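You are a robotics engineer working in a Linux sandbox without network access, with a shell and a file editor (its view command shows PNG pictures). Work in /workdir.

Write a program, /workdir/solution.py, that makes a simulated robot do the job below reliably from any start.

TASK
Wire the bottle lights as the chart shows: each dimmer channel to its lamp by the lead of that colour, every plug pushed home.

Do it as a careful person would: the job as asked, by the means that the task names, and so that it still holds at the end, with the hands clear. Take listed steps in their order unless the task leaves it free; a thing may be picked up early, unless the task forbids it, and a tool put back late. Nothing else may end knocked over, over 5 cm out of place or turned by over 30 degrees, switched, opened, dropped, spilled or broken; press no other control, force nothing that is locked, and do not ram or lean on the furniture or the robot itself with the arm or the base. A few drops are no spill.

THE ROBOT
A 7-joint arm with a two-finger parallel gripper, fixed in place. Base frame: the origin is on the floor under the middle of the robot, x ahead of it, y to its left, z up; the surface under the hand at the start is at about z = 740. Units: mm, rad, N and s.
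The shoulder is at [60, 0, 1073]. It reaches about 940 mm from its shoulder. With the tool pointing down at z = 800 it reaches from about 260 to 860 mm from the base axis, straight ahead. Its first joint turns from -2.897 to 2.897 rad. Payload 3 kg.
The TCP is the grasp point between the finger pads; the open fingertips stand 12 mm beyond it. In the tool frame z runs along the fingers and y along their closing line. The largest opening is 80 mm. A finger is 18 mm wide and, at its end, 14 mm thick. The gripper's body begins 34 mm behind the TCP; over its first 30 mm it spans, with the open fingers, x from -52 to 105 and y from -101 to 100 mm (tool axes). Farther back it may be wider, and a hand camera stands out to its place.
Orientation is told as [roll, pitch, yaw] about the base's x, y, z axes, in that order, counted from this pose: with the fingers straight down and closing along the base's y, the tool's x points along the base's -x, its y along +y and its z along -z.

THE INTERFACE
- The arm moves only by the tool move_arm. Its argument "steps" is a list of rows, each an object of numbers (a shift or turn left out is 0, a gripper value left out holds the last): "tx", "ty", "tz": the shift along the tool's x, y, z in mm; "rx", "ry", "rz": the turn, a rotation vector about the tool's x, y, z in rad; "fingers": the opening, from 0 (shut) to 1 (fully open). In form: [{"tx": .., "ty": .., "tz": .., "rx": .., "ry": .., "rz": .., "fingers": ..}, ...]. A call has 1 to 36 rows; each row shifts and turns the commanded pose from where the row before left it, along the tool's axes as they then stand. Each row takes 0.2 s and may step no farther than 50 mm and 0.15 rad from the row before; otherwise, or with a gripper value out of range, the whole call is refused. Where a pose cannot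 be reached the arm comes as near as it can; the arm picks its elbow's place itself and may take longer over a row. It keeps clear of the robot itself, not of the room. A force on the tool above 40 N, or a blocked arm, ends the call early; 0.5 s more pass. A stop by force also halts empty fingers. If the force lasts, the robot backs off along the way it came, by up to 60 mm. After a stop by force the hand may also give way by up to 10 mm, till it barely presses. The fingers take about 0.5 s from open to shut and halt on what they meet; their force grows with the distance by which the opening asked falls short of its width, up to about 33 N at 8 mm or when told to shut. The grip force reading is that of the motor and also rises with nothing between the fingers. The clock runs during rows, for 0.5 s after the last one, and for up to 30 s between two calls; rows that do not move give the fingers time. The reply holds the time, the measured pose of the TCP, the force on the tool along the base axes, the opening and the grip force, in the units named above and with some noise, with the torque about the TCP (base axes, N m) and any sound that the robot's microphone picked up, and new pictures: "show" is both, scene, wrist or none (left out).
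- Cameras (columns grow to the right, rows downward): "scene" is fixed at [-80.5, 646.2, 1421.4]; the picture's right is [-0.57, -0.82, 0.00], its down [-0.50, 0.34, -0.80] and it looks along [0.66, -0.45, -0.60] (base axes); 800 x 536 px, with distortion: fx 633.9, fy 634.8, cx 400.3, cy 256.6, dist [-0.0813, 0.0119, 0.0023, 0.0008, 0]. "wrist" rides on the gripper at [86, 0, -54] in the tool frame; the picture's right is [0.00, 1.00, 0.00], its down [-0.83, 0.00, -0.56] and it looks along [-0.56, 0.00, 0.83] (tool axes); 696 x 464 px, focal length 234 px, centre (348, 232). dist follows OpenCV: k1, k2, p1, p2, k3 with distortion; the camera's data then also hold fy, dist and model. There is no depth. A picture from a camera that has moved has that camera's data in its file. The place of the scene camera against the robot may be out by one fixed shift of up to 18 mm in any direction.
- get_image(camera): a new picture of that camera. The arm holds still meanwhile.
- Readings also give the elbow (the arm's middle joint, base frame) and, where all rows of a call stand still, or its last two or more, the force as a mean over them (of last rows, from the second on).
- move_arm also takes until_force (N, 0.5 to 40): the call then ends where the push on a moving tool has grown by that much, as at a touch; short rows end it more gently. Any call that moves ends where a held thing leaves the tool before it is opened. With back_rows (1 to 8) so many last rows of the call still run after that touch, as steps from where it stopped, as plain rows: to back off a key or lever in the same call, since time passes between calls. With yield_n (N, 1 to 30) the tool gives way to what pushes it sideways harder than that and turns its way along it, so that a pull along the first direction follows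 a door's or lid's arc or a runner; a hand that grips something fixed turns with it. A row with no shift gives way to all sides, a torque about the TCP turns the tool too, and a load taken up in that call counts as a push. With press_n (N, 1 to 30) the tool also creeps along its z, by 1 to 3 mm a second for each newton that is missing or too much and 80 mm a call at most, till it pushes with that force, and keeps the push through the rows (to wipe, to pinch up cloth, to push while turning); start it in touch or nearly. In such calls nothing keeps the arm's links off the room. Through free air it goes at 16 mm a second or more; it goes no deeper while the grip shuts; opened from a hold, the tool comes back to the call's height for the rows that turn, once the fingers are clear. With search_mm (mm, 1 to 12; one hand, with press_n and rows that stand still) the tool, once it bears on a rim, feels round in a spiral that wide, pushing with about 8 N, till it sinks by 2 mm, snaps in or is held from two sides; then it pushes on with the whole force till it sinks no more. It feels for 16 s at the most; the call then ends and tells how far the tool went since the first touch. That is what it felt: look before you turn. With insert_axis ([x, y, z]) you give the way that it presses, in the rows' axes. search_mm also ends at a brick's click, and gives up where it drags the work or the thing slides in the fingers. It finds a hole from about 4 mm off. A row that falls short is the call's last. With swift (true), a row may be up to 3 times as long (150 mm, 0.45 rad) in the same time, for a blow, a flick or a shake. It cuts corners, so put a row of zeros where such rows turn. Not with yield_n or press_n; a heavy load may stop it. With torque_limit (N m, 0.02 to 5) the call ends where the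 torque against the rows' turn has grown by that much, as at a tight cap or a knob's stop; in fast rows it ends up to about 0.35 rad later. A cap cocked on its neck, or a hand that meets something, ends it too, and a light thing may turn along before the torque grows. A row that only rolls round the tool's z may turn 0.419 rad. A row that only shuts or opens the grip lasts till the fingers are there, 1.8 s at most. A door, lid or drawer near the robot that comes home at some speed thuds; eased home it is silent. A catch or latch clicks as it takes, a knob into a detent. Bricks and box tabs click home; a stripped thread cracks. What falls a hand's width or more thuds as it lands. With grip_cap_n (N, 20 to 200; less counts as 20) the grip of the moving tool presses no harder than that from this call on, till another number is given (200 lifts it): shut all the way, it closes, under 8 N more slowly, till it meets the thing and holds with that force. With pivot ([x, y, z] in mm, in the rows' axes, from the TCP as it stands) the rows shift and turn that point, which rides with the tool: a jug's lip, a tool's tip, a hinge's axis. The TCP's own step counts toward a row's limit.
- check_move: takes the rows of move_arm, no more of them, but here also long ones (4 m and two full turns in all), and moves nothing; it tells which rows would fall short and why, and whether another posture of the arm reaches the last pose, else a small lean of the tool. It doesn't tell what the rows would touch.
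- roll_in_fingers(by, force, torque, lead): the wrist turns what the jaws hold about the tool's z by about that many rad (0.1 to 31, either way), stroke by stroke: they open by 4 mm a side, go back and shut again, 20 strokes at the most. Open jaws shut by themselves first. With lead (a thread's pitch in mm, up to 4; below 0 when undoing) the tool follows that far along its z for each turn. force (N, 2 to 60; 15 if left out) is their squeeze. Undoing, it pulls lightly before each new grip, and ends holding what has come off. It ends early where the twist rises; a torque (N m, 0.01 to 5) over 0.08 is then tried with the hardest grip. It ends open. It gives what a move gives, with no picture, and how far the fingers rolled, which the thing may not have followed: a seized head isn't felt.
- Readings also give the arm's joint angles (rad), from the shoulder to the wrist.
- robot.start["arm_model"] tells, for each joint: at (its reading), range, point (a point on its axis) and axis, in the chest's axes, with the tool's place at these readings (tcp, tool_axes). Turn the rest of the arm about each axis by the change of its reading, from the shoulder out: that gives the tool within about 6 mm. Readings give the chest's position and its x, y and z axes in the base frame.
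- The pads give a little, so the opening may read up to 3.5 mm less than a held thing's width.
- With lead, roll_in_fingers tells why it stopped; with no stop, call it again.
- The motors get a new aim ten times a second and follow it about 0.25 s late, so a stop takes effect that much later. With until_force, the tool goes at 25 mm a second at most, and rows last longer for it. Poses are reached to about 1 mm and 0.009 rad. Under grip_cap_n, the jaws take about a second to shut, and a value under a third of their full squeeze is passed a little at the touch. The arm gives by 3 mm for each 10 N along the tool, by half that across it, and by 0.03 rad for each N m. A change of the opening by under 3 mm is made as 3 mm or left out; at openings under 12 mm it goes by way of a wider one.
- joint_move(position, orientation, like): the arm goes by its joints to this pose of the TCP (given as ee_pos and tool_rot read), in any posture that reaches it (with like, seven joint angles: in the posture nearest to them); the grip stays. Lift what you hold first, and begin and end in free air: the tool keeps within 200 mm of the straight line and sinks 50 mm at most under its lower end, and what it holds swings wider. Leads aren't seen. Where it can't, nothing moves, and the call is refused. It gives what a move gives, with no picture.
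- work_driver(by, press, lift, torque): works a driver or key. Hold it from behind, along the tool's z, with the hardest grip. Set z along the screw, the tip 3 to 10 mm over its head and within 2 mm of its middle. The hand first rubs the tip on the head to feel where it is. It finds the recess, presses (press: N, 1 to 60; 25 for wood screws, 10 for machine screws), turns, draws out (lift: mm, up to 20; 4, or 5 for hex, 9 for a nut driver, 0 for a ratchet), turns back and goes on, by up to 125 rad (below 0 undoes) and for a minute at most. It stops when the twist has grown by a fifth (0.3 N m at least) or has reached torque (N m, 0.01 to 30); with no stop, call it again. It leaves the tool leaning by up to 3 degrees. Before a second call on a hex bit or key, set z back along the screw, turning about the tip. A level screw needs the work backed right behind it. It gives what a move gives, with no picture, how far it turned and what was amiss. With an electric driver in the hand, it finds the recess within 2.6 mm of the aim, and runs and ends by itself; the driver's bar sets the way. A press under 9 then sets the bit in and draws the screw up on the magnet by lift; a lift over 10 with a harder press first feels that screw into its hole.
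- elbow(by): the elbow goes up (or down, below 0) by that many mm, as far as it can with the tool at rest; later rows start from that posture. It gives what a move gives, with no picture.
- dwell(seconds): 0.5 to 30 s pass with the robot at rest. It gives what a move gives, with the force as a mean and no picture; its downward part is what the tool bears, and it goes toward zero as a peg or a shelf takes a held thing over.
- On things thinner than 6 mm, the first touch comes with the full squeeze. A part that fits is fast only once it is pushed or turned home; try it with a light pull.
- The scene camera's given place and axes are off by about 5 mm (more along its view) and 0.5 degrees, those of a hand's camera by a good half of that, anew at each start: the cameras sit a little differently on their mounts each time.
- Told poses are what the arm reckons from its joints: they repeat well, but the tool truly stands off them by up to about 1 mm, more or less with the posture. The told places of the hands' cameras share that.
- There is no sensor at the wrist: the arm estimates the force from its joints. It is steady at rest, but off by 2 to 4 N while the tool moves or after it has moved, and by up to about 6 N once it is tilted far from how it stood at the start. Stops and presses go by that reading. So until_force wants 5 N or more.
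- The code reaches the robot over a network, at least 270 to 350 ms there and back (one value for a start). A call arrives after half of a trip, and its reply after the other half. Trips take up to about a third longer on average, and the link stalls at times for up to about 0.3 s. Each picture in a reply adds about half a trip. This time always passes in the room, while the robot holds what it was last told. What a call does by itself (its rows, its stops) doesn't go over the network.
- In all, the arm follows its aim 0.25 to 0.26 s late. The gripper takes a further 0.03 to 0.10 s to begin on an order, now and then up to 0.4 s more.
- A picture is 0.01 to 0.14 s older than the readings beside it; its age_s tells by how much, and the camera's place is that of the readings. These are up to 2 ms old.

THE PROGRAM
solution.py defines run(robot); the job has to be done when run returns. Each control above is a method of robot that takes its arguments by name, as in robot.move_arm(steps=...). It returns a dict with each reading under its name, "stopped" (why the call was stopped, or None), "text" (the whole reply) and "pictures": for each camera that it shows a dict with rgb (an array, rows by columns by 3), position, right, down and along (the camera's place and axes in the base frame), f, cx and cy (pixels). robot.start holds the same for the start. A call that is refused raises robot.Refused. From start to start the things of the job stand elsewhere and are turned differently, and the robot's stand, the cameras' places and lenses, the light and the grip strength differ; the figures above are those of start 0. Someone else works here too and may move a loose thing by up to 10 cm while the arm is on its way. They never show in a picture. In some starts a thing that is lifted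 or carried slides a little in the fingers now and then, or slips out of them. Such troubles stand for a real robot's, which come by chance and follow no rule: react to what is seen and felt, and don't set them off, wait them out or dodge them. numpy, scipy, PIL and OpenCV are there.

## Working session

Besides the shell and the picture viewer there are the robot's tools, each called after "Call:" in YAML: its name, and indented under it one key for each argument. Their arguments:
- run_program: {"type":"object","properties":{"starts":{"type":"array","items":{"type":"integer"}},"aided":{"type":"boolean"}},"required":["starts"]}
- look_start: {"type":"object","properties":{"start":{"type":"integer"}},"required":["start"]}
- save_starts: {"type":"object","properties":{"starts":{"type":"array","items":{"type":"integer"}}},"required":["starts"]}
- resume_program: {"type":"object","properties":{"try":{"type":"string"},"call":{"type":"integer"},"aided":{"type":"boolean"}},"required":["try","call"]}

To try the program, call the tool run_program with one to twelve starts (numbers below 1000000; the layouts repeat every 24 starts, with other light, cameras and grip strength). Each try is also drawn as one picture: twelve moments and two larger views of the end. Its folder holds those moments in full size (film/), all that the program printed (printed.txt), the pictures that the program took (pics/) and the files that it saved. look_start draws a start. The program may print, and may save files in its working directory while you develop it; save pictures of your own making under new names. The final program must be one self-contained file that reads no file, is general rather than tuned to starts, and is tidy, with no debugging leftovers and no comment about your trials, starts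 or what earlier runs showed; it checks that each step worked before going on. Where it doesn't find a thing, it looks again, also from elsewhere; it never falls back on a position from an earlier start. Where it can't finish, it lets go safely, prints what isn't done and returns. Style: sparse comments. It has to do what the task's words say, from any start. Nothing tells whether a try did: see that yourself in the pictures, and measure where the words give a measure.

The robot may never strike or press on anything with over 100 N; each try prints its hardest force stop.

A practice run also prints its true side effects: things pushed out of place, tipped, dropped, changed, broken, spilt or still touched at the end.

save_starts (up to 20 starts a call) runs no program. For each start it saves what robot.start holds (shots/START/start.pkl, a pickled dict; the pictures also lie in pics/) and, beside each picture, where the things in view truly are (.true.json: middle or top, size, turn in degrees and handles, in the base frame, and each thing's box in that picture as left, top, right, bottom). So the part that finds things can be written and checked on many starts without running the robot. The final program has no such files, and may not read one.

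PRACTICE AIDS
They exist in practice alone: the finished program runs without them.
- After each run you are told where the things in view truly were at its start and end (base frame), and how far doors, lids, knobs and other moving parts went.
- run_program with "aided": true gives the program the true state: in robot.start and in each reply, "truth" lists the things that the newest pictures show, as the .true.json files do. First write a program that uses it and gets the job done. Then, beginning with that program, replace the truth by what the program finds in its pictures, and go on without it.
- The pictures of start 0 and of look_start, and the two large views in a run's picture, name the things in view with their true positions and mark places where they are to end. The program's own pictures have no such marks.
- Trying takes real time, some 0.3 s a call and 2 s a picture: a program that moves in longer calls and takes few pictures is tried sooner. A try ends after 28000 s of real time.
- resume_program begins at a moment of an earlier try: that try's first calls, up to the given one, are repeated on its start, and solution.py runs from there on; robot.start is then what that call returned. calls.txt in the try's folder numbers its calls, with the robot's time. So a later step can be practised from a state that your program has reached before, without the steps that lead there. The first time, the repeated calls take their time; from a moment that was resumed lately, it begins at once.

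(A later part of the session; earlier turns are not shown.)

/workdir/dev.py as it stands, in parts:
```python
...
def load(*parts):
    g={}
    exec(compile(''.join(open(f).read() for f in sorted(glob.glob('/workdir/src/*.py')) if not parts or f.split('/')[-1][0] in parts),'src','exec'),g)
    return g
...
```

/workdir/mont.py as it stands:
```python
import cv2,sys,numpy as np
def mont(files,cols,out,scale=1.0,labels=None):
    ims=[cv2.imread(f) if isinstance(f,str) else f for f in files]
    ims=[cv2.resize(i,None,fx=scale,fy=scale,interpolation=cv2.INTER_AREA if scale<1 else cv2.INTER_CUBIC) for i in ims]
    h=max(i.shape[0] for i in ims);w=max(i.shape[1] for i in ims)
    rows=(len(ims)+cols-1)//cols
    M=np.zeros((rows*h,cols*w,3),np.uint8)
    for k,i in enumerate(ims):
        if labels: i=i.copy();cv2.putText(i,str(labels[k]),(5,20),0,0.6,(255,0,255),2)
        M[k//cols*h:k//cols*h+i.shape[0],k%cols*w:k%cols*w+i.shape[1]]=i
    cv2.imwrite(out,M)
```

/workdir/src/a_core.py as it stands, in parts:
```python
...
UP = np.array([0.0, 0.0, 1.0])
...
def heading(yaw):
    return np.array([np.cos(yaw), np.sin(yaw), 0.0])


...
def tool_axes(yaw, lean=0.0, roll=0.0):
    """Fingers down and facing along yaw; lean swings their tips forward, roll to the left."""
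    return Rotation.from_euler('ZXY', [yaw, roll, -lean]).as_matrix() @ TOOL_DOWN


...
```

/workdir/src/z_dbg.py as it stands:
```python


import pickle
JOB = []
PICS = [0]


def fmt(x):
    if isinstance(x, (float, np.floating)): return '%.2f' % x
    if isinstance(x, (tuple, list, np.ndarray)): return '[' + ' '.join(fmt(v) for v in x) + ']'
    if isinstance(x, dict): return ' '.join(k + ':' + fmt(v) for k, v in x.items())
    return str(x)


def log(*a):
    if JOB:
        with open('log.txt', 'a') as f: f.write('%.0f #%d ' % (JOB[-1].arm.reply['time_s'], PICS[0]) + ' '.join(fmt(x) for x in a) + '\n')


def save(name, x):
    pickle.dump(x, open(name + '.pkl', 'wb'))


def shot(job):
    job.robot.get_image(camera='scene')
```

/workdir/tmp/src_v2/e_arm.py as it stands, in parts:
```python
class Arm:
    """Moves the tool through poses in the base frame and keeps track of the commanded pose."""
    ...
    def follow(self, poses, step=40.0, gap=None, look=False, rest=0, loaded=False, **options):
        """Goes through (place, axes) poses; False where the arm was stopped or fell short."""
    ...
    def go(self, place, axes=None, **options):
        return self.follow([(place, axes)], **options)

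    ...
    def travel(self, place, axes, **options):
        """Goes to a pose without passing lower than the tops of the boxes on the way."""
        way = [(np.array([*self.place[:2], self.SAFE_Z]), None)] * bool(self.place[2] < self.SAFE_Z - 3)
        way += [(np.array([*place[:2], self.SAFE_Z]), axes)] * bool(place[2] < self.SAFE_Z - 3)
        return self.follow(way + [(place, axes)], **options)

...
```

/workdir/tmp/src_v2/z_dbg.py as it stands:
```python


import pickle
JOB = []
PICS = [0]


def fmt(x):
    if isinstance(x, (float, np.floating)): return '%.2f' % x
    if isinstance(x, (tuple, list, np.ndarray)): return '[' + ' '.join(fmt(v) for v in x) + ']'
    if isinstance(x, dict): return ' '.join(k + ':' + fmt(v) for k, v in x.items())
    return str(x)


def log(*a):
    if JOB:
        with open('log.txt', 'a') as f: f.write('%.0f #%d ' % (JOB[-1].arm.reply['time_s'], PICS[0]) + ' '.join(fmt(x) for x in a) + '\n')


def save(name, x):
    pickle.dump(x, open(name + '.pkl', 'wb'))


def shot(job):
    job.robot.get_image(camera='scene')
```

```bash
cd /workdir && ls runs/012_start41 | head; sed -n '1,12p;95,100p' runs/012_start41/calls.txt | cut -c1-300; ls runs/012_start41/pics | head -5; cat runs/012_start41/pics/$(ls runs/012_start41/pics | grep json | sed -n 20p); for s in 36 37 38 39 40 41 42 43 44 45 46 47; do echo -n "$s: "; grep ' row ' runs/012_start$s/log.txt | cut -d' ' -f4-; grep ' survey ' runs/012_start$s/log.txt | head -12| python -c "
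import sys,re,numpy as np
print('   ',*['%.1f'%np.mean([int(x) for x in re.findall(r' (7\d\d) ',l.split('survey')[1])] or [0]) for l in sys.stdin])"; done
```

```text
cal.pkl
calls.txt
film
film.png
log.txt
pics
printed.txt
solution.py
1 4.0 s move_arm
2 6.5 s move_arm
3 9.1 s move_arm
4 11.7 s move_arm
5 14.6 s move_arm
6 17.2 s move_arm
7 19.8 s move_arm
8 23.4 s move_arm
9 25.6 s move_arm
10 27.9 s move_arm
11 30.1 s move_arm
12 34.2 s move_arm
95 223.5 s move_arm
96 225.1 s move_arm
97 226.2 s move_arm
98 227.3 s move_arm
99 228.3 s move_arm
100 229.3 s move_arm
000_scene.json
000_scene.png
000_wrist.json
000_wrist.png
001_wrist.json
{"position": [595.4, 297.4, 999.5], "right": [-0.9653, 0.2613, 0.0022], "down": [0.2363, 0.8691, 0.4346], "along": [0.1116, 0.4199, -0.9007], "f": 233.8, "cx": 348.0, "cy": 232.0, "age_s": 0.129}36: [725.24 276.63 776.00] 0.52 [0.72 1.12 -1.76] [1.92 -3.12 1.81]
[514.99 384.92 900.00] [516.50 387.00 881.90] [4.20 3.00 -2.70] 13.60 [stopped in row 3: the force on the tool changed by as much as was asked; the commanded pose now lies on the row's line, as far along as the tool got]
[514.99 384.92 900.00] [516.20 386.00 886.90] [5.10 4.70 -5.30] 13.60 [stopped in row 1: the force on the tool changed by as much as was asked; the commanded pose now lies on the row's line, as far along as the tool got]
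[437.21 374.93 886.90] [504.00 383.70 887.60] [4.90 2.50 -3.70] 13.60 [stopped in row 1: the force on the tool changed by as much as was asked; the commanded pose now lies on the row's line, as far along as the tool got]
[437.21 374.93 886.90] [494.30 382.30 888.70] [2.00 -1.00 0.10] 13.40 [stopped in row 1: the force on the tool changed by as much as was asked; the commanded pose now lies on the row's line, as far along as the tool got]
[494.30 382.30 762.00] [494.50 382.80 775.90] [3.40 0.20 4.10] 13.40 [stopped in row 4: the force on the tool changed by as much as was asked; the commanded pose now lies on the row's line, as far along as the tool got]
    747.2 747.5 747.0 747.0 747.2 747.1 747.4 747.0 747.4 747.0 747.3 747.0
37: [673.86 276.08 776.00] 0.53 [-1.37 3.35 -2.31] [-0.17 1.73 -3.07]
    747.9 748.0 748.2 747.9 748.1 747.9 747.7 747.8 747.6 747.8 748.3 748.0
38: [673.86 224.91 776.00] 0.52 [-2.54 -0.40 0.30] [2.70 -4.45 0.37]
    748.3 748.4 748.2 748.0 748.4 747.4 748.2 748.0 747.8 748.0 747.5 748.0
39: [423.97 601.69 776.00] 1.31 [0.64 1.64 -4.61] [4.30 0.54 3.26]
    747.5 747.4 747.5 747.3 747.4 747.2 747.4 747.7 747.5 747.2 749.8 747.2
40: [725.31 325.69 776.00] 0.52 [-1.19 0.73 -3.00] [1.48 2.75 1.78]
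    747.4 747.5 747.6 747.3 747.1 747.2 747.3 747.7 747.2 747.8 748.0 748.0
41: [387.11 567.53 776.00] 1.31 [-0.94 -0.89 7.95] [-3.04 1.18 5.20]
[198.00 576.30 840.00] [197.90 572.80 785.10] [-2.10 -9.20 1.30] 13.70 [stopped in row 1: the force on the tool changed by as much as was asked; the commanded pose now lies on the row's line, as far along as the tool got]
[197.90 572.80 840.00] [197.90 572.90 785.10] [-2.30 -5.90 1.90] 13.70 [stopped in row 1: the force on the tool changed by as much as was asked; the commanded pose now lies on the row's line, as far along as the tool got]
[197.90 572.80 840.00] [198.40 573.30 784.60] [0.30 -5.30 0.30] 13.70 [stopped in row 1: the force on the tool changed by as much as was asked; the commanded pose now lies on the row's line, as far along as the tool got]
[197.90 572.80 840.00] [198.80 574.00 784.20] [0.50 -5.50 -1.00] 13.70 [stopped in row 1: the force on the tool changed by as much as was asked; the commanded pose now lies on the row's line, as far along as the tool got]
[197.90 572.80 840.00] [198.90 574.20 784.20] [-0.20 -5.80 -1.00] 13.70 [stopped in row 1: the force on the tool changed by as much as was asked; the commanded pose now lies on the row's line, as far along as the tool got]
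[198.90 574.20 762.00] [198.90 574.20 784.10] [0.10 -4.30 -2.50] 13.70 [stopped in row 1: the force on the tool changed by as much as was asked; the commanded pose now lies on the row's line, as far along as the tool got]
[375.55 436.07 1162.00] [374.40 444.60 1064.80] [-3.90 1.20 -3.90] 13.90 [stopped in row 5: the force on the tool changed by as much as was asked; the commanded pose now lies on the row's line, as far along as the tool got]
[256.69 529.65 840.07] [254.60 476.20 840.10] [2.30 -3.10 -0.20] 13.50 [stopped in row 3: the force on the tool changed by as much as was asked; the commanded pose now lies on the row's line, as far along as the tool got]
[109.22 527.90 900.00] [113.60 546.50 848.40] [1.10 4.40 -3.80] 13.70 [stopped in row 2: the force on the tool changed by as much as was asked; the commanded pose now lies on the row's line, as far along as the tool got]
[109.22 527.90 900.00] [115.20 539.40 866.70] [6.20 1.30 -4.40] 13.50 [stopped in row 2: the force on the tool changed by as much as was asked; the commanded pose now lies on the row's line, as far along as the tool got]
[115.78 464.04 866.70] [116.20 531.40 864.10] [2.70 5.70 -5.40] 13.70 [stopped in row 1: the force on the tool changed by as much as was asked; the commanded pose now lies on the row's line, as far along as the tool got]
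[166.70 352.00 768.30] [167.80 480.60 769.10] [2.00 2.10 1.20] 2.90 [stopped in row 2: the force on the tool changed by as much as was asked; the commanded pose now lies on the row's line, as far along as the tool got]
[166.70 352.00 768.30] [167.90 478.20 769.70] [2.10 3.80 0.90] 2.90 [stopped in row 1: the force on the tool changed by as much as was asked; the commanded pose now lies on the row's line, as far along as the tool got]
[166.70 352.00 768.30] [168.20 477.60 769.50] [3.50 5.00 1.40] 2.90 [stopped in row 1: the force on the tool changed by as much as was asked; the commanded pose now lies on the row's line, as far along as the tool got]
[166.70 352.00 768.30] [168.60 476.00 769.60] [5.30 4.40 0.50] 2.90 [stopped in row 1: the force on the tool changed by as much as was asked; the commanded pose now lies on the row's line, as far along as the tool got]
[168.60 476.00 840.00] [167.70 480.30 791.50] [3.50 5.70 -1.50] 19.60 [stopped in row 1: the force on the tool changed by as much as was asked; the commanded pose now lies on the row's line, as far along as the tool got]
[168.60 476.00 840.00] [169.40 482.10 810.40] [4.20 5.10 -1.90] 19.60 [stopped in row 2: the force on the tool changed by as much as was asked; the commanded pose now lies on the row's line, as far along as the tool got]
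[168.60 476.00 840.00] [169.80 482.80 813.40] [3.80 9.00 -2.40] 19.40 [stopped in row 1: the force on the tool changed by as much as was asked; the commanded pose now lies on the row's line, as far along as the tool got]
[617.63 274.64 816.00] [617.50 275.10 805.80] [1.10 -0.20 0.10] 13.70 [stopped in row 2: the force on the tool changed by as much as was asked; the commanded pose now lies on the row's line, as far along as the tool got]
[130.40 576.50 840.00] [129.30 572.90 786.80] [1.00 -2.60 -1.00] 13.50 [stopped in row 1: the force on the tool changed by as much as was asked; the commanded pose now lies on the row's line, as far along as the tool got]
[129.30 572.90 840.00] [129.30 572.90 787.10] [0.80 -1.70 1.10] 13.50 [stopped in row 1: the force on the tool changed by as much as was asked; the commanded pose now lies on the row's line, as far along as the tool got]
[129.30 572.90 840.00] [129.30 572.90 787.10] [1.10 -0.10 0.60] 13.50 [stopped in row 1: the force on the tool changed by as much as was asked; the commanded pose now lies on the row's line, as far along as the tool got]
[129.30 572.90 840.00] [129.30 572.90 787.20] [1.10 -0.70 -0.60] 13.50 [stopped in row 1: the force on the tool changed by as much as was asked; the commanded pose now lies on the row's line, as far along as the tool got]
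[129.30 572.90 840.00] [129.30 572.90 787.30] [1.40 0.20 -1.00] 13.50 [stopped in row 1: the force on the tool changed by as much as was asked; the commanded pose now lies on the row's line, as far along as the tool got]
[129.30 572.90 840.00] [129.30 572.90 787.30] [1.30 -0.40 -1.10] 13.50 [stopped in row 1: the force on the tool changed by as much as was asked; the commanded pose now lies on the row's line, as far along as the tool got]
[129.30 572.90 762.00] [129.30 572.90 786.90] [1.00 1.40 -1.40] 13.50 [stopped in row 1: the force on the tool changed by as much as was asked; the commanded pose now lies on the row's line, as far along as the tool got]
[19.59 486.70 766.43] [58.00 487.90 767.10] [3.50 0.60 2.20] 2.30 [stopped in row 4: the force on the tool changed by as much as was asked; the commanded pose now lies on the row's line, as far along as the tool got]
[19.59 486.70 766.43] [55.90 488.30 767.20] [6.60 2.20 2.40] 2.50 [stopped in row 1: the force on the tool changed by as much as was asked; the commanded pose now lies on the row's line, as far along as the tool got]
[19.59 486.70 766.43] [54.30 488.70 767.30] [10.00 3.10 1.80] 2.30 [stopped in row 1: the force on the tool changed by as much as was asked; the commanded pose now lies on the row's line, as far along as the tool got]
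[54.30 488.70 840.00] [55.60 488.60 792.90] [5.80 3.80 2.00] 8.20 [stopped in row 1: the force on the tool changed by as much as was asked; the commanded pose now lies on the row's line, as far along as the tool got]
[54.30 488.70 840.00] [57.10 490.80 805.70] [5.00 4.30 0.00] 8.20 [stopped in row 1: the force on the tool changed by as much as was asked; the commanded pose now lies on the row's line, as far along as the tool got]
[54.30 488.70 840.00] [57.60 491.60 810.90] [5.60 6.20 -2.20] 8.20 [stopped in row 1: the force on the tool changed by as much as was asked; the commanded pose now lies on the row's line, as far along as the tool got]
[351.74 383.39 761.00] [351.00 383.00 764.30] [1.30 -1.20 2.20] 20.50 [stopped in row 1: the force on the tool changed by as much as was asked; the commanded pose now lies on the row's line, as far along as the tool got]
[201.96 434.22 761.00] [203.60 434.80 763.60] [1.40 -0.80 0.80] 20.50 [stopped in row 1: the force on the tool changed by as much as was asked; the commanded pose now lies on the row's line, as far along as the tool got]
[326.10 407.87 840.00] [328.10 408.30 817.50] [2.10 0.30 0.10] 19.60 [stopped in row 2: the force on the tool changed by as much as was asked; the commanded pose now lies on the row's line, as far along as the tool got]
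[365.23 393.69 761.00] [365.10 394.00 765.40] [0.00 -0.80 0.10] 29.60 [stopped in row 1: the force on the tool changed by as much as was asked; the commanded pose now lies on the row's line, as far along as the tool got]
[217.12 451.82 761.00] [216.20 450.90 765.30] [1.90 -2.10 2.70] 20.50 [stopped in row 1: the force on the tool changed by as much as was asked; the commanded pose now lies on the row's line, as far along as the tool got]
[-122.63 476.64 801.00] [-122.00 475.40 812.80] [-0.60 -0.50 2.10] 27.20 [out of reach, approached as far as the arm can: row 1 (row 1: the arm would meet the robot's body; short by 5.0 mm and 0.0 rad)]
[-122.38 476.69 801.00] [-122.20 478.70 814.30] [0.90 1.10 1.70] 27.20 [out of reach, approached as far as the arm can: row 1 (row 1: the arm would meet the robot's body; short by 7.0 mm and 0.017 rad)]
[-67.09 455.07 770.30] [-55.30 425.90 771.30] [3.00 -1.70 0.50] 2.10 [out of reach, approached as far as the arm can: row 2 (row 2: the arm would meet the robot's body; short by 32.0 mm and 0.0 rad)]
[-67.09 455.07 770.30] [-56.10 427.90 771.20] [2.40 -1.10 0.30] 2.10 [out of reach, approached as far as the arm can: row 1 (row 1: the arm would meet the robot's body; short by 29.0 mm and 0.0 rad)]
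[-67.09 455.07 770.30] [-56.10 427.90 771.20] [2.40 -0.90 0.40] 2.10 [out of reach, approached as far as the arm can: row 1 (row 1: the arm would meet the robot's body; short by 20.0 mm and 0.0 rad) stopped in row 1: the arm was blocked (arm near the robot's body); the commanded pose is now the measured one]
[-67.09 455.07 770.30] [-56.10 427.90 771.20] [2.30 0.70 0.70] 2.10 [out of reach, approached as far as the arm can: row 1 (row 1: the arm would meet the robot's body; short by 20.0 mm and 0.0 rad) stopped in row 1: the arm was blocked (arm near the robot's body); the commanded pose is now the measured one]
[-67.09 455.07 770.30] [-56.10 427.90 771.20] [2.30 0.70 0.70] 2.10 [out of reach, approached as far as the arm can: row 1 (row 1: the arm would meet the robot's body; short by 20.0 mm and 0.0 rad) stopped in row 1: the arm was blocked (arm near the robot's body); the commanded pose is now the measured one]
    747.7 747.5 745.7 745.5 747.2 747.3 745.3 745.6 745.3 745.6 747.2 747.1
42: [387.98 637.10 776.00] 1.31 [0.24 0.57 2.28] [-1.21 4.32 -1.53]
[45.92 522.34 762.00] [46.60 524.90 777.70] [-0.50 0.80 4.40] 13.90 [stopped in row 2: the force on the tool changed by as much as was asked; the commanded pose now lies on the row's line, as far along as the tool got]
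[411.40 423.60 762.00] [412.00 423.40 763.50] [-1.10 -3.60 6.50] 20.10 [stopped in row 1: the force on the tool passed its limit at 40 N (the readings are from after the stop); the commanded pose is now the measured one]
[17.86 559.61 761.00] [18.10 559.80 779.50] [-0.80 -0.50 1.50] 26.90 [out of reach, approached as far as the arm can: row 1 (row 1: the arm would meet the robot's body; short by 19.0 mm and 0.0 rad)]
[18.10 559.80 840.00] [18.40 559.80 789.20] [-0.60 0.00 -0.10] 33.00 [out of reach, approached as far as the arm can: row 1 (row 1: the arm would meet the robot's body; short by 20.0 mm and 0.0 rad)]
[18.10 559.80 840.00] [18.50 559.80 789.00] [-1.30 -0.80 0.10] 33.00 [stopped in row 1: the arm was blocked (arm near the robot's body); the commanded pose is now the measured one]
[18.10 559.80 840.00] [18.50 559.80 789.00] [-1.50 -0.20 -0.30] 33.00 [stopped in row 1: the arm was blocked (arm near the robot's body); the commanded pose is now the measured one]
[18.10 559.80 840.00] [18.50 559.80 789.10] [-1.50 -0.30 -0.20] 33.00 [stopped in row 1: the arm was blocked (arm near the robot's body); the commanded pose is now the measured one]
[18.10 559.80 840.00] [18.50 559.80 789.00] [-2.00 0.60 0.70] 33.00 [stopped in row 1: the arm was blocked (arm near the robot's body); the commanded pose is now the measured one]
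[-3.11 608.09 935.00] [18.50 559.80 789.10] [-2.00 0.40 0.80] 29.90 [stopped in row 1: the arm was blocked (arm near the robot's body); the commanded pose is now the measured one]
[18.50 559.80 840.00] [18.50 559.80 789.00] [-1.20 0.00 0.70] 36.00 [stopped in row 1: the arm was blocked (arm near the robot's body); the commanded pose is now the measured one]
[18.50 559.80 840.00] [18.50 559.80 789.10] [-1.20 -0.20 0.80] 36.00 [stopped in row 1: the arm was blocked (arm near the robot's body); the commanded pose is now the measured one]
[18.50 559.80 840.00] [18.50 559.80 789.00] [-0.90 0.10 1.00] 36.00 [stopped in row 1: the arm was blocked (arm near the robot's body); the commanded pose is now the measured one]
[18.50 559.80 840.00] [18.50 559.80 789.00] [-1.00 0.40 0.10] 36.00 [stopped in row 1: the arm was blocked (arm near the robot's body); the commanded pose is now the measured one]
< truncated lines 107-226 >
...manded pose is now the measured one]
[17.50 559.50 840.00] [17.40 559.40 788.90] [-1.50 -0.10 1.00] 36.00 [stopped in row 1: the arm was blocked (arm near the robot's body); the commanded pose is now the measured one]
[106.46 630.28 935.00] [17.40 559.50 788.90] [-1.50 -0.10 0.90] 29.90 [stopped in row 1: the arm was blocked (arm near the robot's body); the commanded pose is now the measured one]
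[17.40 559.50 840.00] [17.40 559.40 788.90] [-1.60 -0.20 0.90] 36.00 [stopped in row 1: the arm was blocked (arm near the robot's body); the commanded pose is now the measured one]
[17.40 559.50 840.00] [17.40 559.40 788.80] [-0.50 0.00 0.10] 36.00 [stopped in row 1: the arm was blocked (arm near the robot's body); the commanded pose is now the measured one]
[17.40 559.50 840.00] [17.40 559.40 788.90] [-0.60 -0.20 0.10] 36.00 [stopped in row 1: the arm was blocked (arm near the robot's body); the commanded pose is now the measured one]
[17.40 559.50 840.00] [17.40 559.40 788.80] [-1.70 0.30 0.10] 36.00 [stopped in row 1: the arm was blocked (arm near the robot's body); the commanded pose is now the measured one]
[17.40 559.50 840.00] [17.40 559.40 788.90] [-1.60 0.30 0.20] 36.00 [stopped in row 1: the arm was blocked (arm near the robot's body); the commanded pose is now the measured one]
[-3.11 608.09 935.00] [17.40 559.40 788.90] [-1.60 0.30 0.20] 29.90 [stopped in row 1: the arm was blocked (arm near the robot's body); the commanded pose is now the measured one]
[17.40 559.40 840.00] [17.40 559.40 788.90] [-1.60 0.20 0.30] 36.00 [stopped in row 1: the arm was blocked (arm near the robot's body); the commanded pose is now the measured one]
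[17.40 559.40 840.00] [17.40 559.40 788.80] [-1.40 -0.90 0.50] 36.00 [stopped in row 1: the arm was blocked (arm near the robot's body); the commanded pose is now the measured one]
[17.40 559.40 840.00] [17.30 559.40 788.80] [-1.30 -1.20 -0.40] 36.00 [stopped in row 1: the arm was blocked (arm near the robot's body); the commanded pose is now the measured one]
[17.40 559.40 840.00] [17.30 559.40 788.90] [-1.50 -1.20 -0.50] 36.00 [stopped in row 1: the arm was blocked (arm near the robot's body); the commanded pose is now the measured one]
[17.40 559.40 840.00] [17.30 559.40 788.90] [-1.50 -1.20 -0.40] 36.00 [stopped in row 1: the arm was blocked (arm near the robot's body); the commanded pose is now the measured one]
[106.46 630.28 935.00] [17.30 559.40 788.90] [-1.30 -1.30 -0.50] 29.90 [stopped in row 1: the arm was blocked (arm near the robot's body); the commanded pose is now the measured one]
[17.30 559.40 840.00] [17.30 559.40 788.80] [-1.50 -0.60 -0.70] 36.00 [stopped in row 1: the arm was blocked (arm near the robot's body); the commanded pose is now the measured one]
[17.30 559.40 840.00] [17.30 559.40 788.90] [-1.60 -0.60 -0.80] 36.00 [stopped in row 1: the arm was blocked (arm near the robot's body); the commanded pose is now the measured one]
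[17.30 559.40 840.00] [17.30 559.40 788.70] [-1.00 -0.80 -1.20] 36.00 [stopped in row 1: the arm was blocked (arm near the robot's body); the commanded pose is now the measured one]
[17.30 559.40 840.00] [17.30 559.40 788.90] [-1.00 -0.80 -1.20] 36.00 [stopped in row 1: the arm was blocked (arm near the robot's body); the commanded pose is now the measured one]
[17.30 559.40 840.00] [17.20 559.40 788.70] [-0.50 -1.00 -0.90] 36.00 [stopped in row 1: the arm was blocked (arm near the robot's body); the commanded pose is now the measured one]
[-3.11 608.09 935.00] [17.20 559.40 788.90] [-0.70 -0.90 -0.80] 29.90 [stopped in row 1: the arm was blocked (arm near the robot's body); the commanded pose is now the measured one]
[17.20 559.40 840.00] [17.20 559.40 788.90] [-0.60 -0.90 -0.80] 36.00 [stopped in row 1: the arm was blocked (arm near the robot's body); the commanded pose is now the measured one]
[17.20 559.40 840.00] [17.20 559.40 788.90] [-0.60 -1.00 -0.70] 36.00 [stopped in row 1: the arm was blocked (arm near the robot's body); the commanded pose is now the measured one]
[17.20 559.40 840.00] [17.20 559.40 788.90] [-0.70 -0.90 -0.80] 36.00 [stopped in row 1: the arm was blocked (arm near the robot's body); the commanded pose is now the measured one]
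[17.20 559.40 840.00] [17.20 559.40 788.70] [-0.50 -0.70 0.50] 36.00 [stopped in row 1: the arm was blocked (arm near the robot's body); the commanded pose is now the measured one]
[17.20 559.40 840.00] [17.20 559.40 788.80] [-0.30 -0.90 0.40] 36.00 [stopped in row 1: the arm was blocked (arm near the robot's body); the commanded pose is now the measured one]
[106.46 630.28 935.00] [17.20 559.40 788.90] [-0.40 -0.90 0.50] 29.90 [stopped in row 1: the arm was blocked (arm near the robot's body); the commanded pose is now the measured one]
[17.20 559.40 840.00] [17.20 559.40 788.80] [-0.40 -0.90 0.50] 36.00 [stopped in row 1: the arm was blocked (arm near the robot's body); the commanded pose is now the measured one]
[17.20 559.40 840.00] [17.20 559.40 788.80] [-0.40 -0.90 0.60] 36.00 [stopped in row 1: the arm was blocked (arm near the robot's body); the commanded pose is now the measured one]
[17.20 559.40 840.00] [17.20 559.40 788.80] [-0.50 -0.90 0.60] 36.00 [stopped in row 1: the arm was blocked (arm near the robot's body); the commanded pose is now the measured one]
[17.20 559.40 840.00] [17.20 559.40 788.80] [-0.40 -0.90 0.50] 36.00 [stopped in row 1: the arm was blocked (arm near the robot's body); the commanded pose is now the measured one]
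[17.20 559.40 840.00] [17.20 559.40 788.80] [-0.50 -0.80 0.60] 36.00 [stopped in row 1: the arm was blocked (arm near the robot's body); the commanded pose is now the measured one]
[-3.11 608.09 935.00] [17.20 559.40 788.90] [-0.50 -0.90 0.50] 29.90 [stopped in row 1: the arm was blocked (arm near the robot's body); the commanded pose is now the measured one]
[17.20 559.40 840.00] [17.20 559.40 788.90] [-0.40 -0.90 0.50] 36.00 [stopped in row 1: the arm was blocked (arm near the robot's body); the commanded pose is now the measured one]
[17.20 559.40 840.00] [17.20 559.40 788.70] [-1.60 -0.80 -0.40] 36.00 [stopped in row 1: the arm was blocked (arm near the robot's body); the commanded pose is now the measured one]
[17.20 559.40 840.00] [17.20 559.40 788.80] [-1.60 -0.90 -0.40] 36.00 [stopped in row 1: the arm was blocked (arm near the robot's body); the commanded pose is now the measured one]
[17.20 559.40 840.00] [17.20 559.40 788.80] [-1.60 -0.90 -0.40] 36.00 [stopped in row 1: the arm was blocked (arm near the robot's body); the commanded pose is now the measured one]
[17.20 559.40 840.00] [17.20 559.40 788.70] [-0.60 0.10 0.40] 36.00 [stopped in row 1: the arm was blocked (arm near the robot's body); the commanded pose is now the measured one]
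[106.46 630.28 935.00] [17.20 559.40 788.80] [-0.50 0.00 0.50] 29.90 [stopped in row 1: the arm was blocked (arm near the robot's body); the commanded pose is now the measured one]
[17.20 559.40 840.00] [17.20 559.40 788.80] [-0.50 -0.10 0.40] 36.00 [stopped in row 1: the arm was blocked (arm near the robot's body); the commanded pose is now the measured one]
[17.20 559.40 840.00] [17.20 559.40 788.70] [0.10 -0.20 0.50] 36.00 [stopped in row 1: the arm was blocked (arm near the robot's body); the commanded pose is now the measured one]
[17.20 559.40 840.00] [17.20 559.40 788.80] [0.20 -0.30 0.40] 36.00 [stopped in row 1: the arm was blocked (arm near the robot's body); the commanded pose is now the measured one]
[17.20 559.40 840.00] [17.20 559.40 788.70] [-0.40 -1.20 -0.50] 36.00 [stopped in row 1: the arm was blocked (arm near the robot's body); the commanded pose is now the measured one]
[17.20 559.40 840.00] [17.10 559.40 788.80] [-0.40 -1.30 -0.50] 36.00 [stopped in row 1: the arm was blocked (arm near the robot's body); the commanded pose is now the measured one]
[-3.11 608.09 935.00] [17.10 559.40 788.90] [-0.40 -1.30 -0.40] 29.90 [stopped in row 1: the arm was blocked (arm near the robot's body); the commanded pose is now the measured one]
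[17.10 559.40 840.00] [17.10 559.40 788.90] [-0.50 -1.30 -0.40] 36.00 [stopped in row 1: the arm was blocked (arm near the robot's body); the commanded pose is now the measured one]
[17.10 559.40 840.00] [17.20 559.40 788.80] [-0.40 -1.20 -0.40] 36.00 [stopped in row 1: the arm was blocked (arm near the robot's body); the commanded pose is now the measured one]
[17.10 559.40 840.00] [17.20 559.40 788.80] [-0.40 -1.20 -0.40] 36.00 [stopped in row 1: the arm was blocked (arm near the robot's body); the commanded pose is now the measured one]
[17.10 559.40 840.00] [17.20 559.40 788.80] [-0.40 -1.30 -0.50] 36.00 [stopped in row 1: the arm was blocked (arm near the robot's body); the commanded pose is now the measured one]
[17.10 559.40 840.00] [17.10 559.40 788.90] [-0.40 -1.20 -0.50] 36.00 [stopped in row 1: the arm was blocked (arm near the robot's body); the commanded pose is now the measured one]
[106.46 630.28 935.00] [17.20 559.40 788.80] [-0.40 -1.30 -0.60] 29.90 [stopped in row 1: the arm was blocked (arm near the robot's body); the commanded pose is now the measured one]
[17.20 559.40 840.00] [17.20 559.40 788.70] [0.10 -0.20 0.00] 36.00 [stopped in row 1: the arm was blocked (arm near the robot's body); the commanded pose is now the measured one]
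[17.20 559.40 840.00] [17.10 559.40 788.80] [0.10 -0.10 0.10] 36.00 [stopped in row 1: the arm was blocked (arm near the robot's body); the commanded pose is now the measured one]
[17.20 559.40 840.00] [17.10 559.40 788.90] [0.10 -0.10 0.00] 36.00 [stopped in row 1: the arm was blocked (arm near the robot's body); the commanded pose is now the measured one]
[17.20 559.40 840.00] [17.10 559.40 788.90] [0.10 -0.20 0.10] 36.00 [stopped in row 1: the arm was blocked (arm near the robot's body); the commanded pose is now the measured one]
[17.20 559.40 840.00] [17.10 559.40 788.70] [-0.80 0.00 -0.80] 36.00 [stopped in row 1: the arm was blocked (arm near the robot's body); the commanded pose is now the measured one]
[-3.11 608.09 935.00] [17.10 559.40 788.90] [-0.80 0.10 -0.60] 29.90 [stopped in row 1: the arm was blocked (arm near the robot's body); the commanded pose is now the measured one]
[17.10 559.40 840.00] [17.10 559.40 788.90] [-0.80 0.10 -0.70] 36.00 [stopped in row 1: the arm was blocked (arm near the robot's body); the commanded pose is now the measured one]
[17.10 559.40 840.00] [17.10 559.40 788.90] [-0.70 0.00 -0.70] 36.00 [stopped in row 1: the arm was blocked (arm near the robot's body); the commanded pose is now the measured one]
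[17.10 559.40 840.00] [17.10 559.40 788.80] [-0.80 -0.10 -0.70] 36.00 [stopped in row 1: the arm was blocked (arm near the robot's body); the commanded pose is now the measured one]
[17.10 559.40 840.00] [17.10 559.40 788.90] [-0.80 0.00 -0.80] 36.00 [stopped in row 1: the arm was blocked (arm near the robot's body); the commanded pose is now the measured one]
[17.10 559.40 840.00] [17.10 559.40 788.90] [-0.60 0.00 -0.70] 36.00 [stopped in row 1: the arm was blocked (arm near the robot's body); the commanded pose is now the measured one]
[106.46 630.28 935.00] [17.10 559.40 788.80] [-0.80 0.00 -0.70] 29.90 [stopped in row 1: the arm was blocked (arm near the robot's body); the commanded pose is now the measured one]
[17.10 559.40 840.00] [17.10 559.40 788.70] [-0.20 0.70 -0.20] 36.00 [stopped in row 1: the arm was blocked (arm near the robot's body); the commanded pose is now the measured one]
[17.10 559.40 840.00] [17.10 559.30 788.70] [-1.70 0.80 0.60] 36.00 [stopped in row 1: the arm was blocked (arm near the robot's body); the commanded pose is now the measured one]
[17.10 559.40 840.00] [17.10 559.40 788.80] [-1.50 0.80 0.70] 36.00 [stopped in row 1: the arm was blocked (arm near the robot's body); the commanded pose is now the measured one]
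[17.10 559.40 840.00] [17.10 559.30 788.70] [-0.20 -0.10 0.60] 36.00 [stopped in row 1: the arm was blocked (arm near the robot's body); the commanded pose is now the measured one]
[17.10 559.40 840.00] [17.10 559.30 788.80] [-0.20 -0.20 0.50] 36.00 [stopped in row 1: the arm was blocked (arm near the robot's body); the commanded pose is now the measured one]
    746.7 746.5 746.6 746.6 744.6 745.3 744.6 744.6 745.1 744.9 745.0 745.4
43: [388.27 566.05 776.00] 1.31 [0.03 5.09 4.72] [2.25 1.60 -2.59]
    747.4 747.5 747.3 747.2 747.7 747.6 748.1 747.7 748.4 748.2 748.0 748.0
44: [352.18 600.67 776.00] 1.31 [-3.25 1.06 0.05] [2.28 -2.82 3.70]
[34.18 609.30 839.98] [56.80 591.40 840.50] [-2.30 -0.60 0.20] 13.50 [out of reach, approached as far as the arm can: row 8 (row 8: the arm would meet the robot's body; short by 4.0 mm and 0.035 rad)]
[448.51 440.53 761.00] [447.90 440.10 768.30] [-2.80 0.50 2.20] 20.80 [stopped in row 1: the force on the tool changed by as much as was asked; the commanded pose now lies on the row's line, as far along as the tool got]
    747.4 748.0 748.1 748.0 748.0 747.9 748.3 748.3 748.8 748.5 749.0 748.8
45: [352.50 600.75 776.00] 1.31 [0.87 -1.95 2.27] [1.99 -2.22 -4.35]
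[34.53 613.17 840.46] [52.10 576.10 840.00] [0.60 -1.70 -0.50] 14.00 [out of reach, approached as far as the arm can: row 6 (row 6: the arm would meet the robot's body; short by 12.0 mm and 0.07 rad)]
[518.96 360.63 761.63] [519.40 360.40 769.10] [1.50 -0.80 1.20] 20.60 [stopped in row 1: the force on the tool changed by as much as was asked; the commanded pose now lies on the row's line, as far along as the tool got]
[508.94 381.43 761.90] [509.00 382.20 770.20] [-0.20 -1.20 2.00] 20.60 [stopped in row 1: the force on the tool changed by as much as was asked; the commanded pose now lies on the row's line, as far along as the tool got]
[519.74 361.27 761.19] [519.40 361.00 769.20] [-1.10 -1.20 2.20] 20.60 [stopped in row 1: the force on the tool changed by as much as was asked; the commanded pose now lies on the row's line, as far along as the tool got]
[508.17 381.56 761.63] [509.20 380.70 770.10] [-0.90 -2.00 3.50] 20.60 [stopped in row 1: the force on the tool changed by as much as was asked; the commanded pose now lies on the row's line, as far along as the tool got]
    747.0 747.6 748.0 748.1 748.1 748.1 748.3 748.0 748.4 748.0 748.0 748.5
46: [674.67 276.20 776.00] 0.52 [-0.23 -0.50 -5.68] [-3.87 2.21 2.26]
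[564.52 247.02 900.00] [574.30 252.10 883.50] [2.10 1.90 -4.70] 13.70 [stopped in row 3: the force on the tool changed by as much as was asked; the commanded pose now lies on the row's line, as far along as the tool got]
[565.21 65.62 762.00] [567.00 66.90 784.10] [1.60 1.50 1.90] 13.80 [stopped in row 2: the force on the tool changed by as much as was asked; the commanded pose now lies on the row's line, as far along as the tool got]
    747.4 747.6 747.4 747.3 746.9 747.2 747.1 746.8 747.0 747.0 748.5 748.0
47: [674.37 326.83 776.00] 0.52 [1.38 1.83 -0.29] [6.65 0.64 -2.06]
    748.1 747.9 747.8 748.1 748.1 748.1 748.1 748.0 748.0 747.5 747.3 747.5
```

```bash
cd /workdir && ls runs/012_start42/film; python - <<'EOF'
import cv2,glob
from mont import mont
F=sorted(glob.glob('runs/012_start42/film/*.png'))
print([cv2.imread(f).shape for f in F][-3:])
mont([cv2.resize(cv2.imread(f),(800,536)) for f in (F[1],F[4],F[-2],F[-1])],2,'tmp/m.png',0.9)
EOF
grep -n "robot's body" runs/012_start42/log.txt | head -2 | cut -c1-150; grep -B8 -m1 "robot's body" runs/012_start42/log.txt | cut -c1-170 | grep -v survey; python -c "
import pickle,numpy as np
np.set_printoptions(precision=3,suppress=True)
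s=pickle.load(open('shots/18/start.pkl','rb'));print(s.keys());print(s['joint angles'],s['ee_pos'],s['tool_rot'],s['elbow']);m=s['arm_model'];print({k:np.array(v) for k,v in m.items()})"; grep -c "robot's body" runs/01[12]_*/log.txt | grep -v ':0'
```

```text
00_0s.png
01_177s.png
02_665s.png
03_1148s.png
04_1771s.png
05_1861s.png
06_1951s.png
07_2042s.png
08_2132s.png
09_2177s.png
10_2221s.png
11_2264s.png
[(400, 640, 3), (400, 640, 3), (400, 640, 3)]
190:1770 #217 arm [17.86 559.61 761.00] [18.10 559.80 779.50] [-0.80 -0.50 1.50] 26.90 [out of reach, approached as far as the arm can: row 1 (row 1: 
192:1774 #217 arm [18.10 559.80 840.00] [18.40 559.80 789.20] [-0.60 0.00 -0.10] 33.00 [out of reach, approached as far as the arm can: row 1 (row 1: 
1706 #206 nosnap 4 -1.3:-1 0.3:1 1.5:0 2.9:-0 4.1:1 4.1:8 4.1:11 4.1:19 6.0:16 7.8:15 9.1:15 10.3:20 12.9:15
1726 #210 SETBACK white the socket is not where it was
1736 #210 arm [413.58 423.01 840.00] [414.70 424.50 839.30] [-0.10 -1.00 0.20] 13.90 [heard: thud, thud, thud]
1749 #211 arm [614.74 441.18 935.00] [616.50 443.60 934.20] [-1.10 -0.80 0.10] 29.90 []
1757 #214 SEEK [1 2 3 4 5 6] [8.36 8.13 0.00]
1757 #214 move green GIN 15.00 True
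1767 #217 grasp green [-168.33 337.20] 744.17 pitch -0.64 match 0.97 0.99 cost 0.00 gap 28 [-0.00 0.32 0.00]
1770 #217 arm [17.86 559.61 761.00] [18.10 559.80 779.50] [-0.80 -0.50 1.50] 26.90 [out of reach, approached as far as the arm can: row 1 (row 1: the arm would meet the r
dict_keys(['stopped', 'text', 'time_s', 'ee_pos', 'tool_rot', 'wrist_force', 'ft_torque', 'finger_gap', 'grasp_force', 'joint angles', 'elbow', 'chest position', 'chest axes', 'pictures', 'arm_model'])
[1.265, -0.185, 0.009, 2.318, 0.002, 1.011, 1.271] [200.5, 458.6, 1057.3] [0.0, 0.0, 0.002] [65.9, 22.1, 1399.2]
{'at': array([ 1.265, -0.186,  0.008,  2.317,  0.001,  1.01 ,  1.271]), 'range': array([[-2.862,  2.862],
       [-1.728,  1.728],
       [-2.862,  2.862],
       [ 0.105,  3.037],
       [-2.862,  2.862],
       [-0.576,  3.124],
       [-3.648,  2.077]]), 'point': array([[ 60. ,   0. ,   0. ],
       [ 60. ,   0. ,   0. ],
       [ 42.4, -55.6, 310.6],
       [ 66.2,  21.9, 325.8],
       [174.6, 374.6, 191.3],
       [174.6, 374.6, 191.3],
       [200.5, 458.7,  84.3]]), 'axis': array([[ 0.   ,  0.   ,  1.   ],
       [-0.954,  0.301,  0.   ],
       [-0.056, -0.176,  0.983],
       [-0.956,  0.293, -0.002],
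       [ 0.249,  0.809, -0.532],
       [-0.956,  0.294, -0.001],
       [ 0.   , -0.001, -1.   ]]), 'slides': array([False, False, False, False, False, False, False]), 'tcp': array([200.5, 458.6, -15.7]), 'tool_axes': array([[-1.   , -0.002, -0.   ],
       [-0.002,  1.   , -0.001],
       [ 0.   , -0.001, -1.   ]])}
runs/012_start41/log.txt:7
runs/012_start42/log.txt:198
runs/012_start44/log.txt:1
runs/012_start45/log.txt:1
```

View /workdir/tmp/m.png

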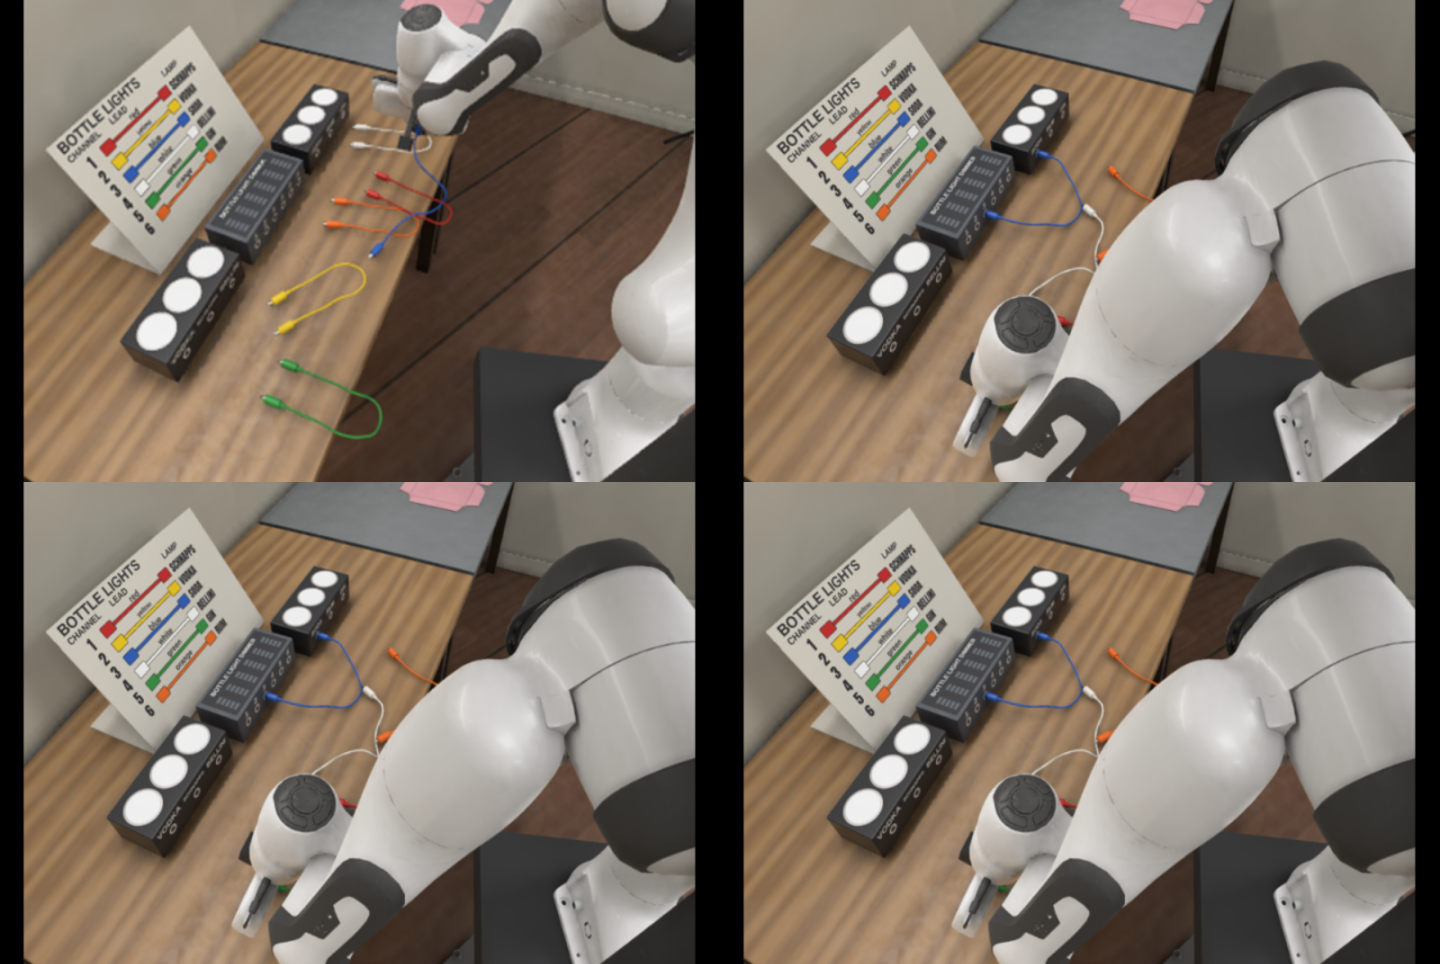

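```bash
cd /workdir && python - <<'EOF'
import pickle,numpy as np
np.set_printoptions(precision=2,suppress=True)
for k in range(24):
    s=pickle.load(open('shots/%d/start.pkl'%k,'rb'));print(k,np.round(s['pictures']['scene']['position']),np.round(s['ee_pos']),np.array(s['joint angles']))
EOF
cp solution.py tmp/sol_v3a.py; cat src/a_core.py src/e_arm.py src/z_dbg.py > solution.py; cat >> solution.py <<'EOF'

def run(robot):
    np.set_printoptions(precision=2,suppress=True,linewidth=200)
    arm=Arm(robot);mid=np.array([388,637,776.]);yaw=1.31;A,L=heading(yaw),heading(yaw+np.pi/2)
    spot=lambda n,l,z:mid+n*A+l*L+(z-776)*UP
    def st(t):
        r=arm.reply;print(t,np.array(r['joint angles']),np.round(r['elbow']),[l[:140] for l in r['text'].splitlines() if l.startswith(('stopped','out of'))])
    def chk(p,ax):
        rows=[r for r,_,_ in arm.rows([(p,ax)],400)]
        print('  check',robot.check_move(steps=rows)['text'][:400].replace('\n',' | '))
    for rep in range(3):
        for n,l in [(-130,-270),(-80,-90),(-130,90),(-80,270)]:
            arm.travel(spot(n,l,935),tool_axes(yaw,-0.15))
        st('survey end')
        arm.travel(spot(-168,337,860),tool_axes(yaw,0.32));st('over green')
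        chk(spot(-168,337,761),tool_axes(yaw,0.32))
        arm.go(spot(-130,337,1162));st('top')
        l=(-80,260,0)[rep]
        ax=tool_axes(yaw-1.5,0.25)
        arm.go(spot(-212,l,1162),ax);st('lay0')
        arm.follow([(spot(-212,l-a,z),ax) for a,z in ((65,1070),(145,975),(210,865))]);st('lay1')
        arm.go(spot(-70,l-170,850),tool_axes(yaw,0.25));st('socket')
    arm.travel(spot(-168,337,860),tool_axes(yaw,0.32));st('over green')
    chk(spot(-168,337,761),tool_axes(yaw,0.32))
    for by in (100,100,-100,-100,100,100):
        try:
            arm.reply=robot.elbow(by=by);st('elbow %d'%by)
        except robot.Refused as e: print('refused',e)
        chk(spot(-168,337,761),tool_axes(yaw,0.32))
    print(arm.reply['text'])
EOF
```

```text
0 [ -80.  646. 1421.] [ 502.   28. 1041.] [ 0.04 -0.28  0.02  2.46  0.01  0.96  0.06]
1 [  -8.  501. 1526.] [ 414.  -29. 1080.] [-0.07 -0.61 -0.01  2.63 -0.01  1.12 -0.07]
2 [-132.  482. 1356.] [ 468.   55. 1075.] [ 0.11 -0.42  0.02  2.49  0.01  1.06  0.13]
3 [1006. -251. 1566.] [ 181.  328. 1088.] [ 1.2  -0.64  0.02  2.63  0.01  1.15  1.21]
4 [ 320. -820. 1737.] [ 374.  315. 1024.] [ 0.78 -0.25  0.01  2.48  0.    0.92  0.79]
5 [-162.  564. 1450.] [ 443.   96. 1013.] [ 0.22 -0.39  0.02  2.64  0.01  0.89  0.24]
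6 [ 573. -236. 1659.] [ 266.  434. 1047.] [ 1.11 -0.17  0.02  2.33  0.    0.98  1.12]
7 [  37.  484. 1642.] [ 466. -118. 1063.] [-0.2  -0.37 -0.08  2.48 -0.03  1.03 -0.26]
8 [ 323. -405. 1438.] [ 362.  273. 1114.] [ 0.72 -0.46  0.02  2.43  0.01  1.18  0.73]
9 [ 488. -595. 1442.] [ 201.  405. 1036.] [ 1.22 -0.32  0.02  2.51  0.    0.95  1.22]
10 [-118.  525. 1493.] [ 484.   27. 1010.] [ 0.05 -0.29  0.02  2.55  0.01  0.88  0.06]
11 [ 565. -770. 1735.] [ 397.  279. 1069.] [ 0.65 -0.33  0.04  2.43  0.01  1.04  0.68]
12 [ 652. -289. 1632.] [ 370.  307. 1118.] [ 0.76 -0.37  0.02  2.34  0.01  1.17  0.77]
13 [ 783. -832. 1536.] [ 383.  409. 1026.] [ 0.89 -0.03  0.01  2.23  0.    0.94  0.9 ]
14 [ 453. -468. 1554.] [ 342.  344. 1075.] [ 0.88 -0.31  0.    2.4   0.    1.06  0.89]
15 [ 779. -230. 1338.] [ -17.  392. 1039.] [ 1.07 -0.52  0.67  2.57  0.37  1.03  1.47]
16 [ 669. -374. 1580.] [ 217.  487. 1084.] [ 1.24 -0.12  0.02  2.17  0.    1.09  1.25]
17 [ 733. -136. 1502.] [ 231.  429. 1073.] [ 1.18 -0.26  0.01  2.35  0.01  1.05  1.19]
18 [1020.  141. 1350.] [ 200.  459. 1057.] [ 1.26 -0.18  0.01  2.32  0.    1.01  1.27]
19 [ 924. -214. 1820.] [ 114.  409. 1014.] [ 1.32 -0.34  0.12  2.58  0.05  0.89  1.4 ]
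20 [-409.  175. 1359.] [ 379.  375. 1078.] [ 0.86 -0.17  0.    2.24  0.    1.06  0.87]
21 [-667.  155. 1629.] [ 435.  191. 1074.] [ 0.47 -0.38  0.    2.47  0.    1.06  0.47]
22 [-332.  822. 1614.] [ 397.   96. 1069.] [ 0.28 -0.62 -0.01  2.67 -0.01  1.09  0.28]
23 [ 272. -752. 1567.] [ 418.  246. 1106.] [ 0.56 -0.37  0.03  2.37  0.02  1.14  0.59]
```

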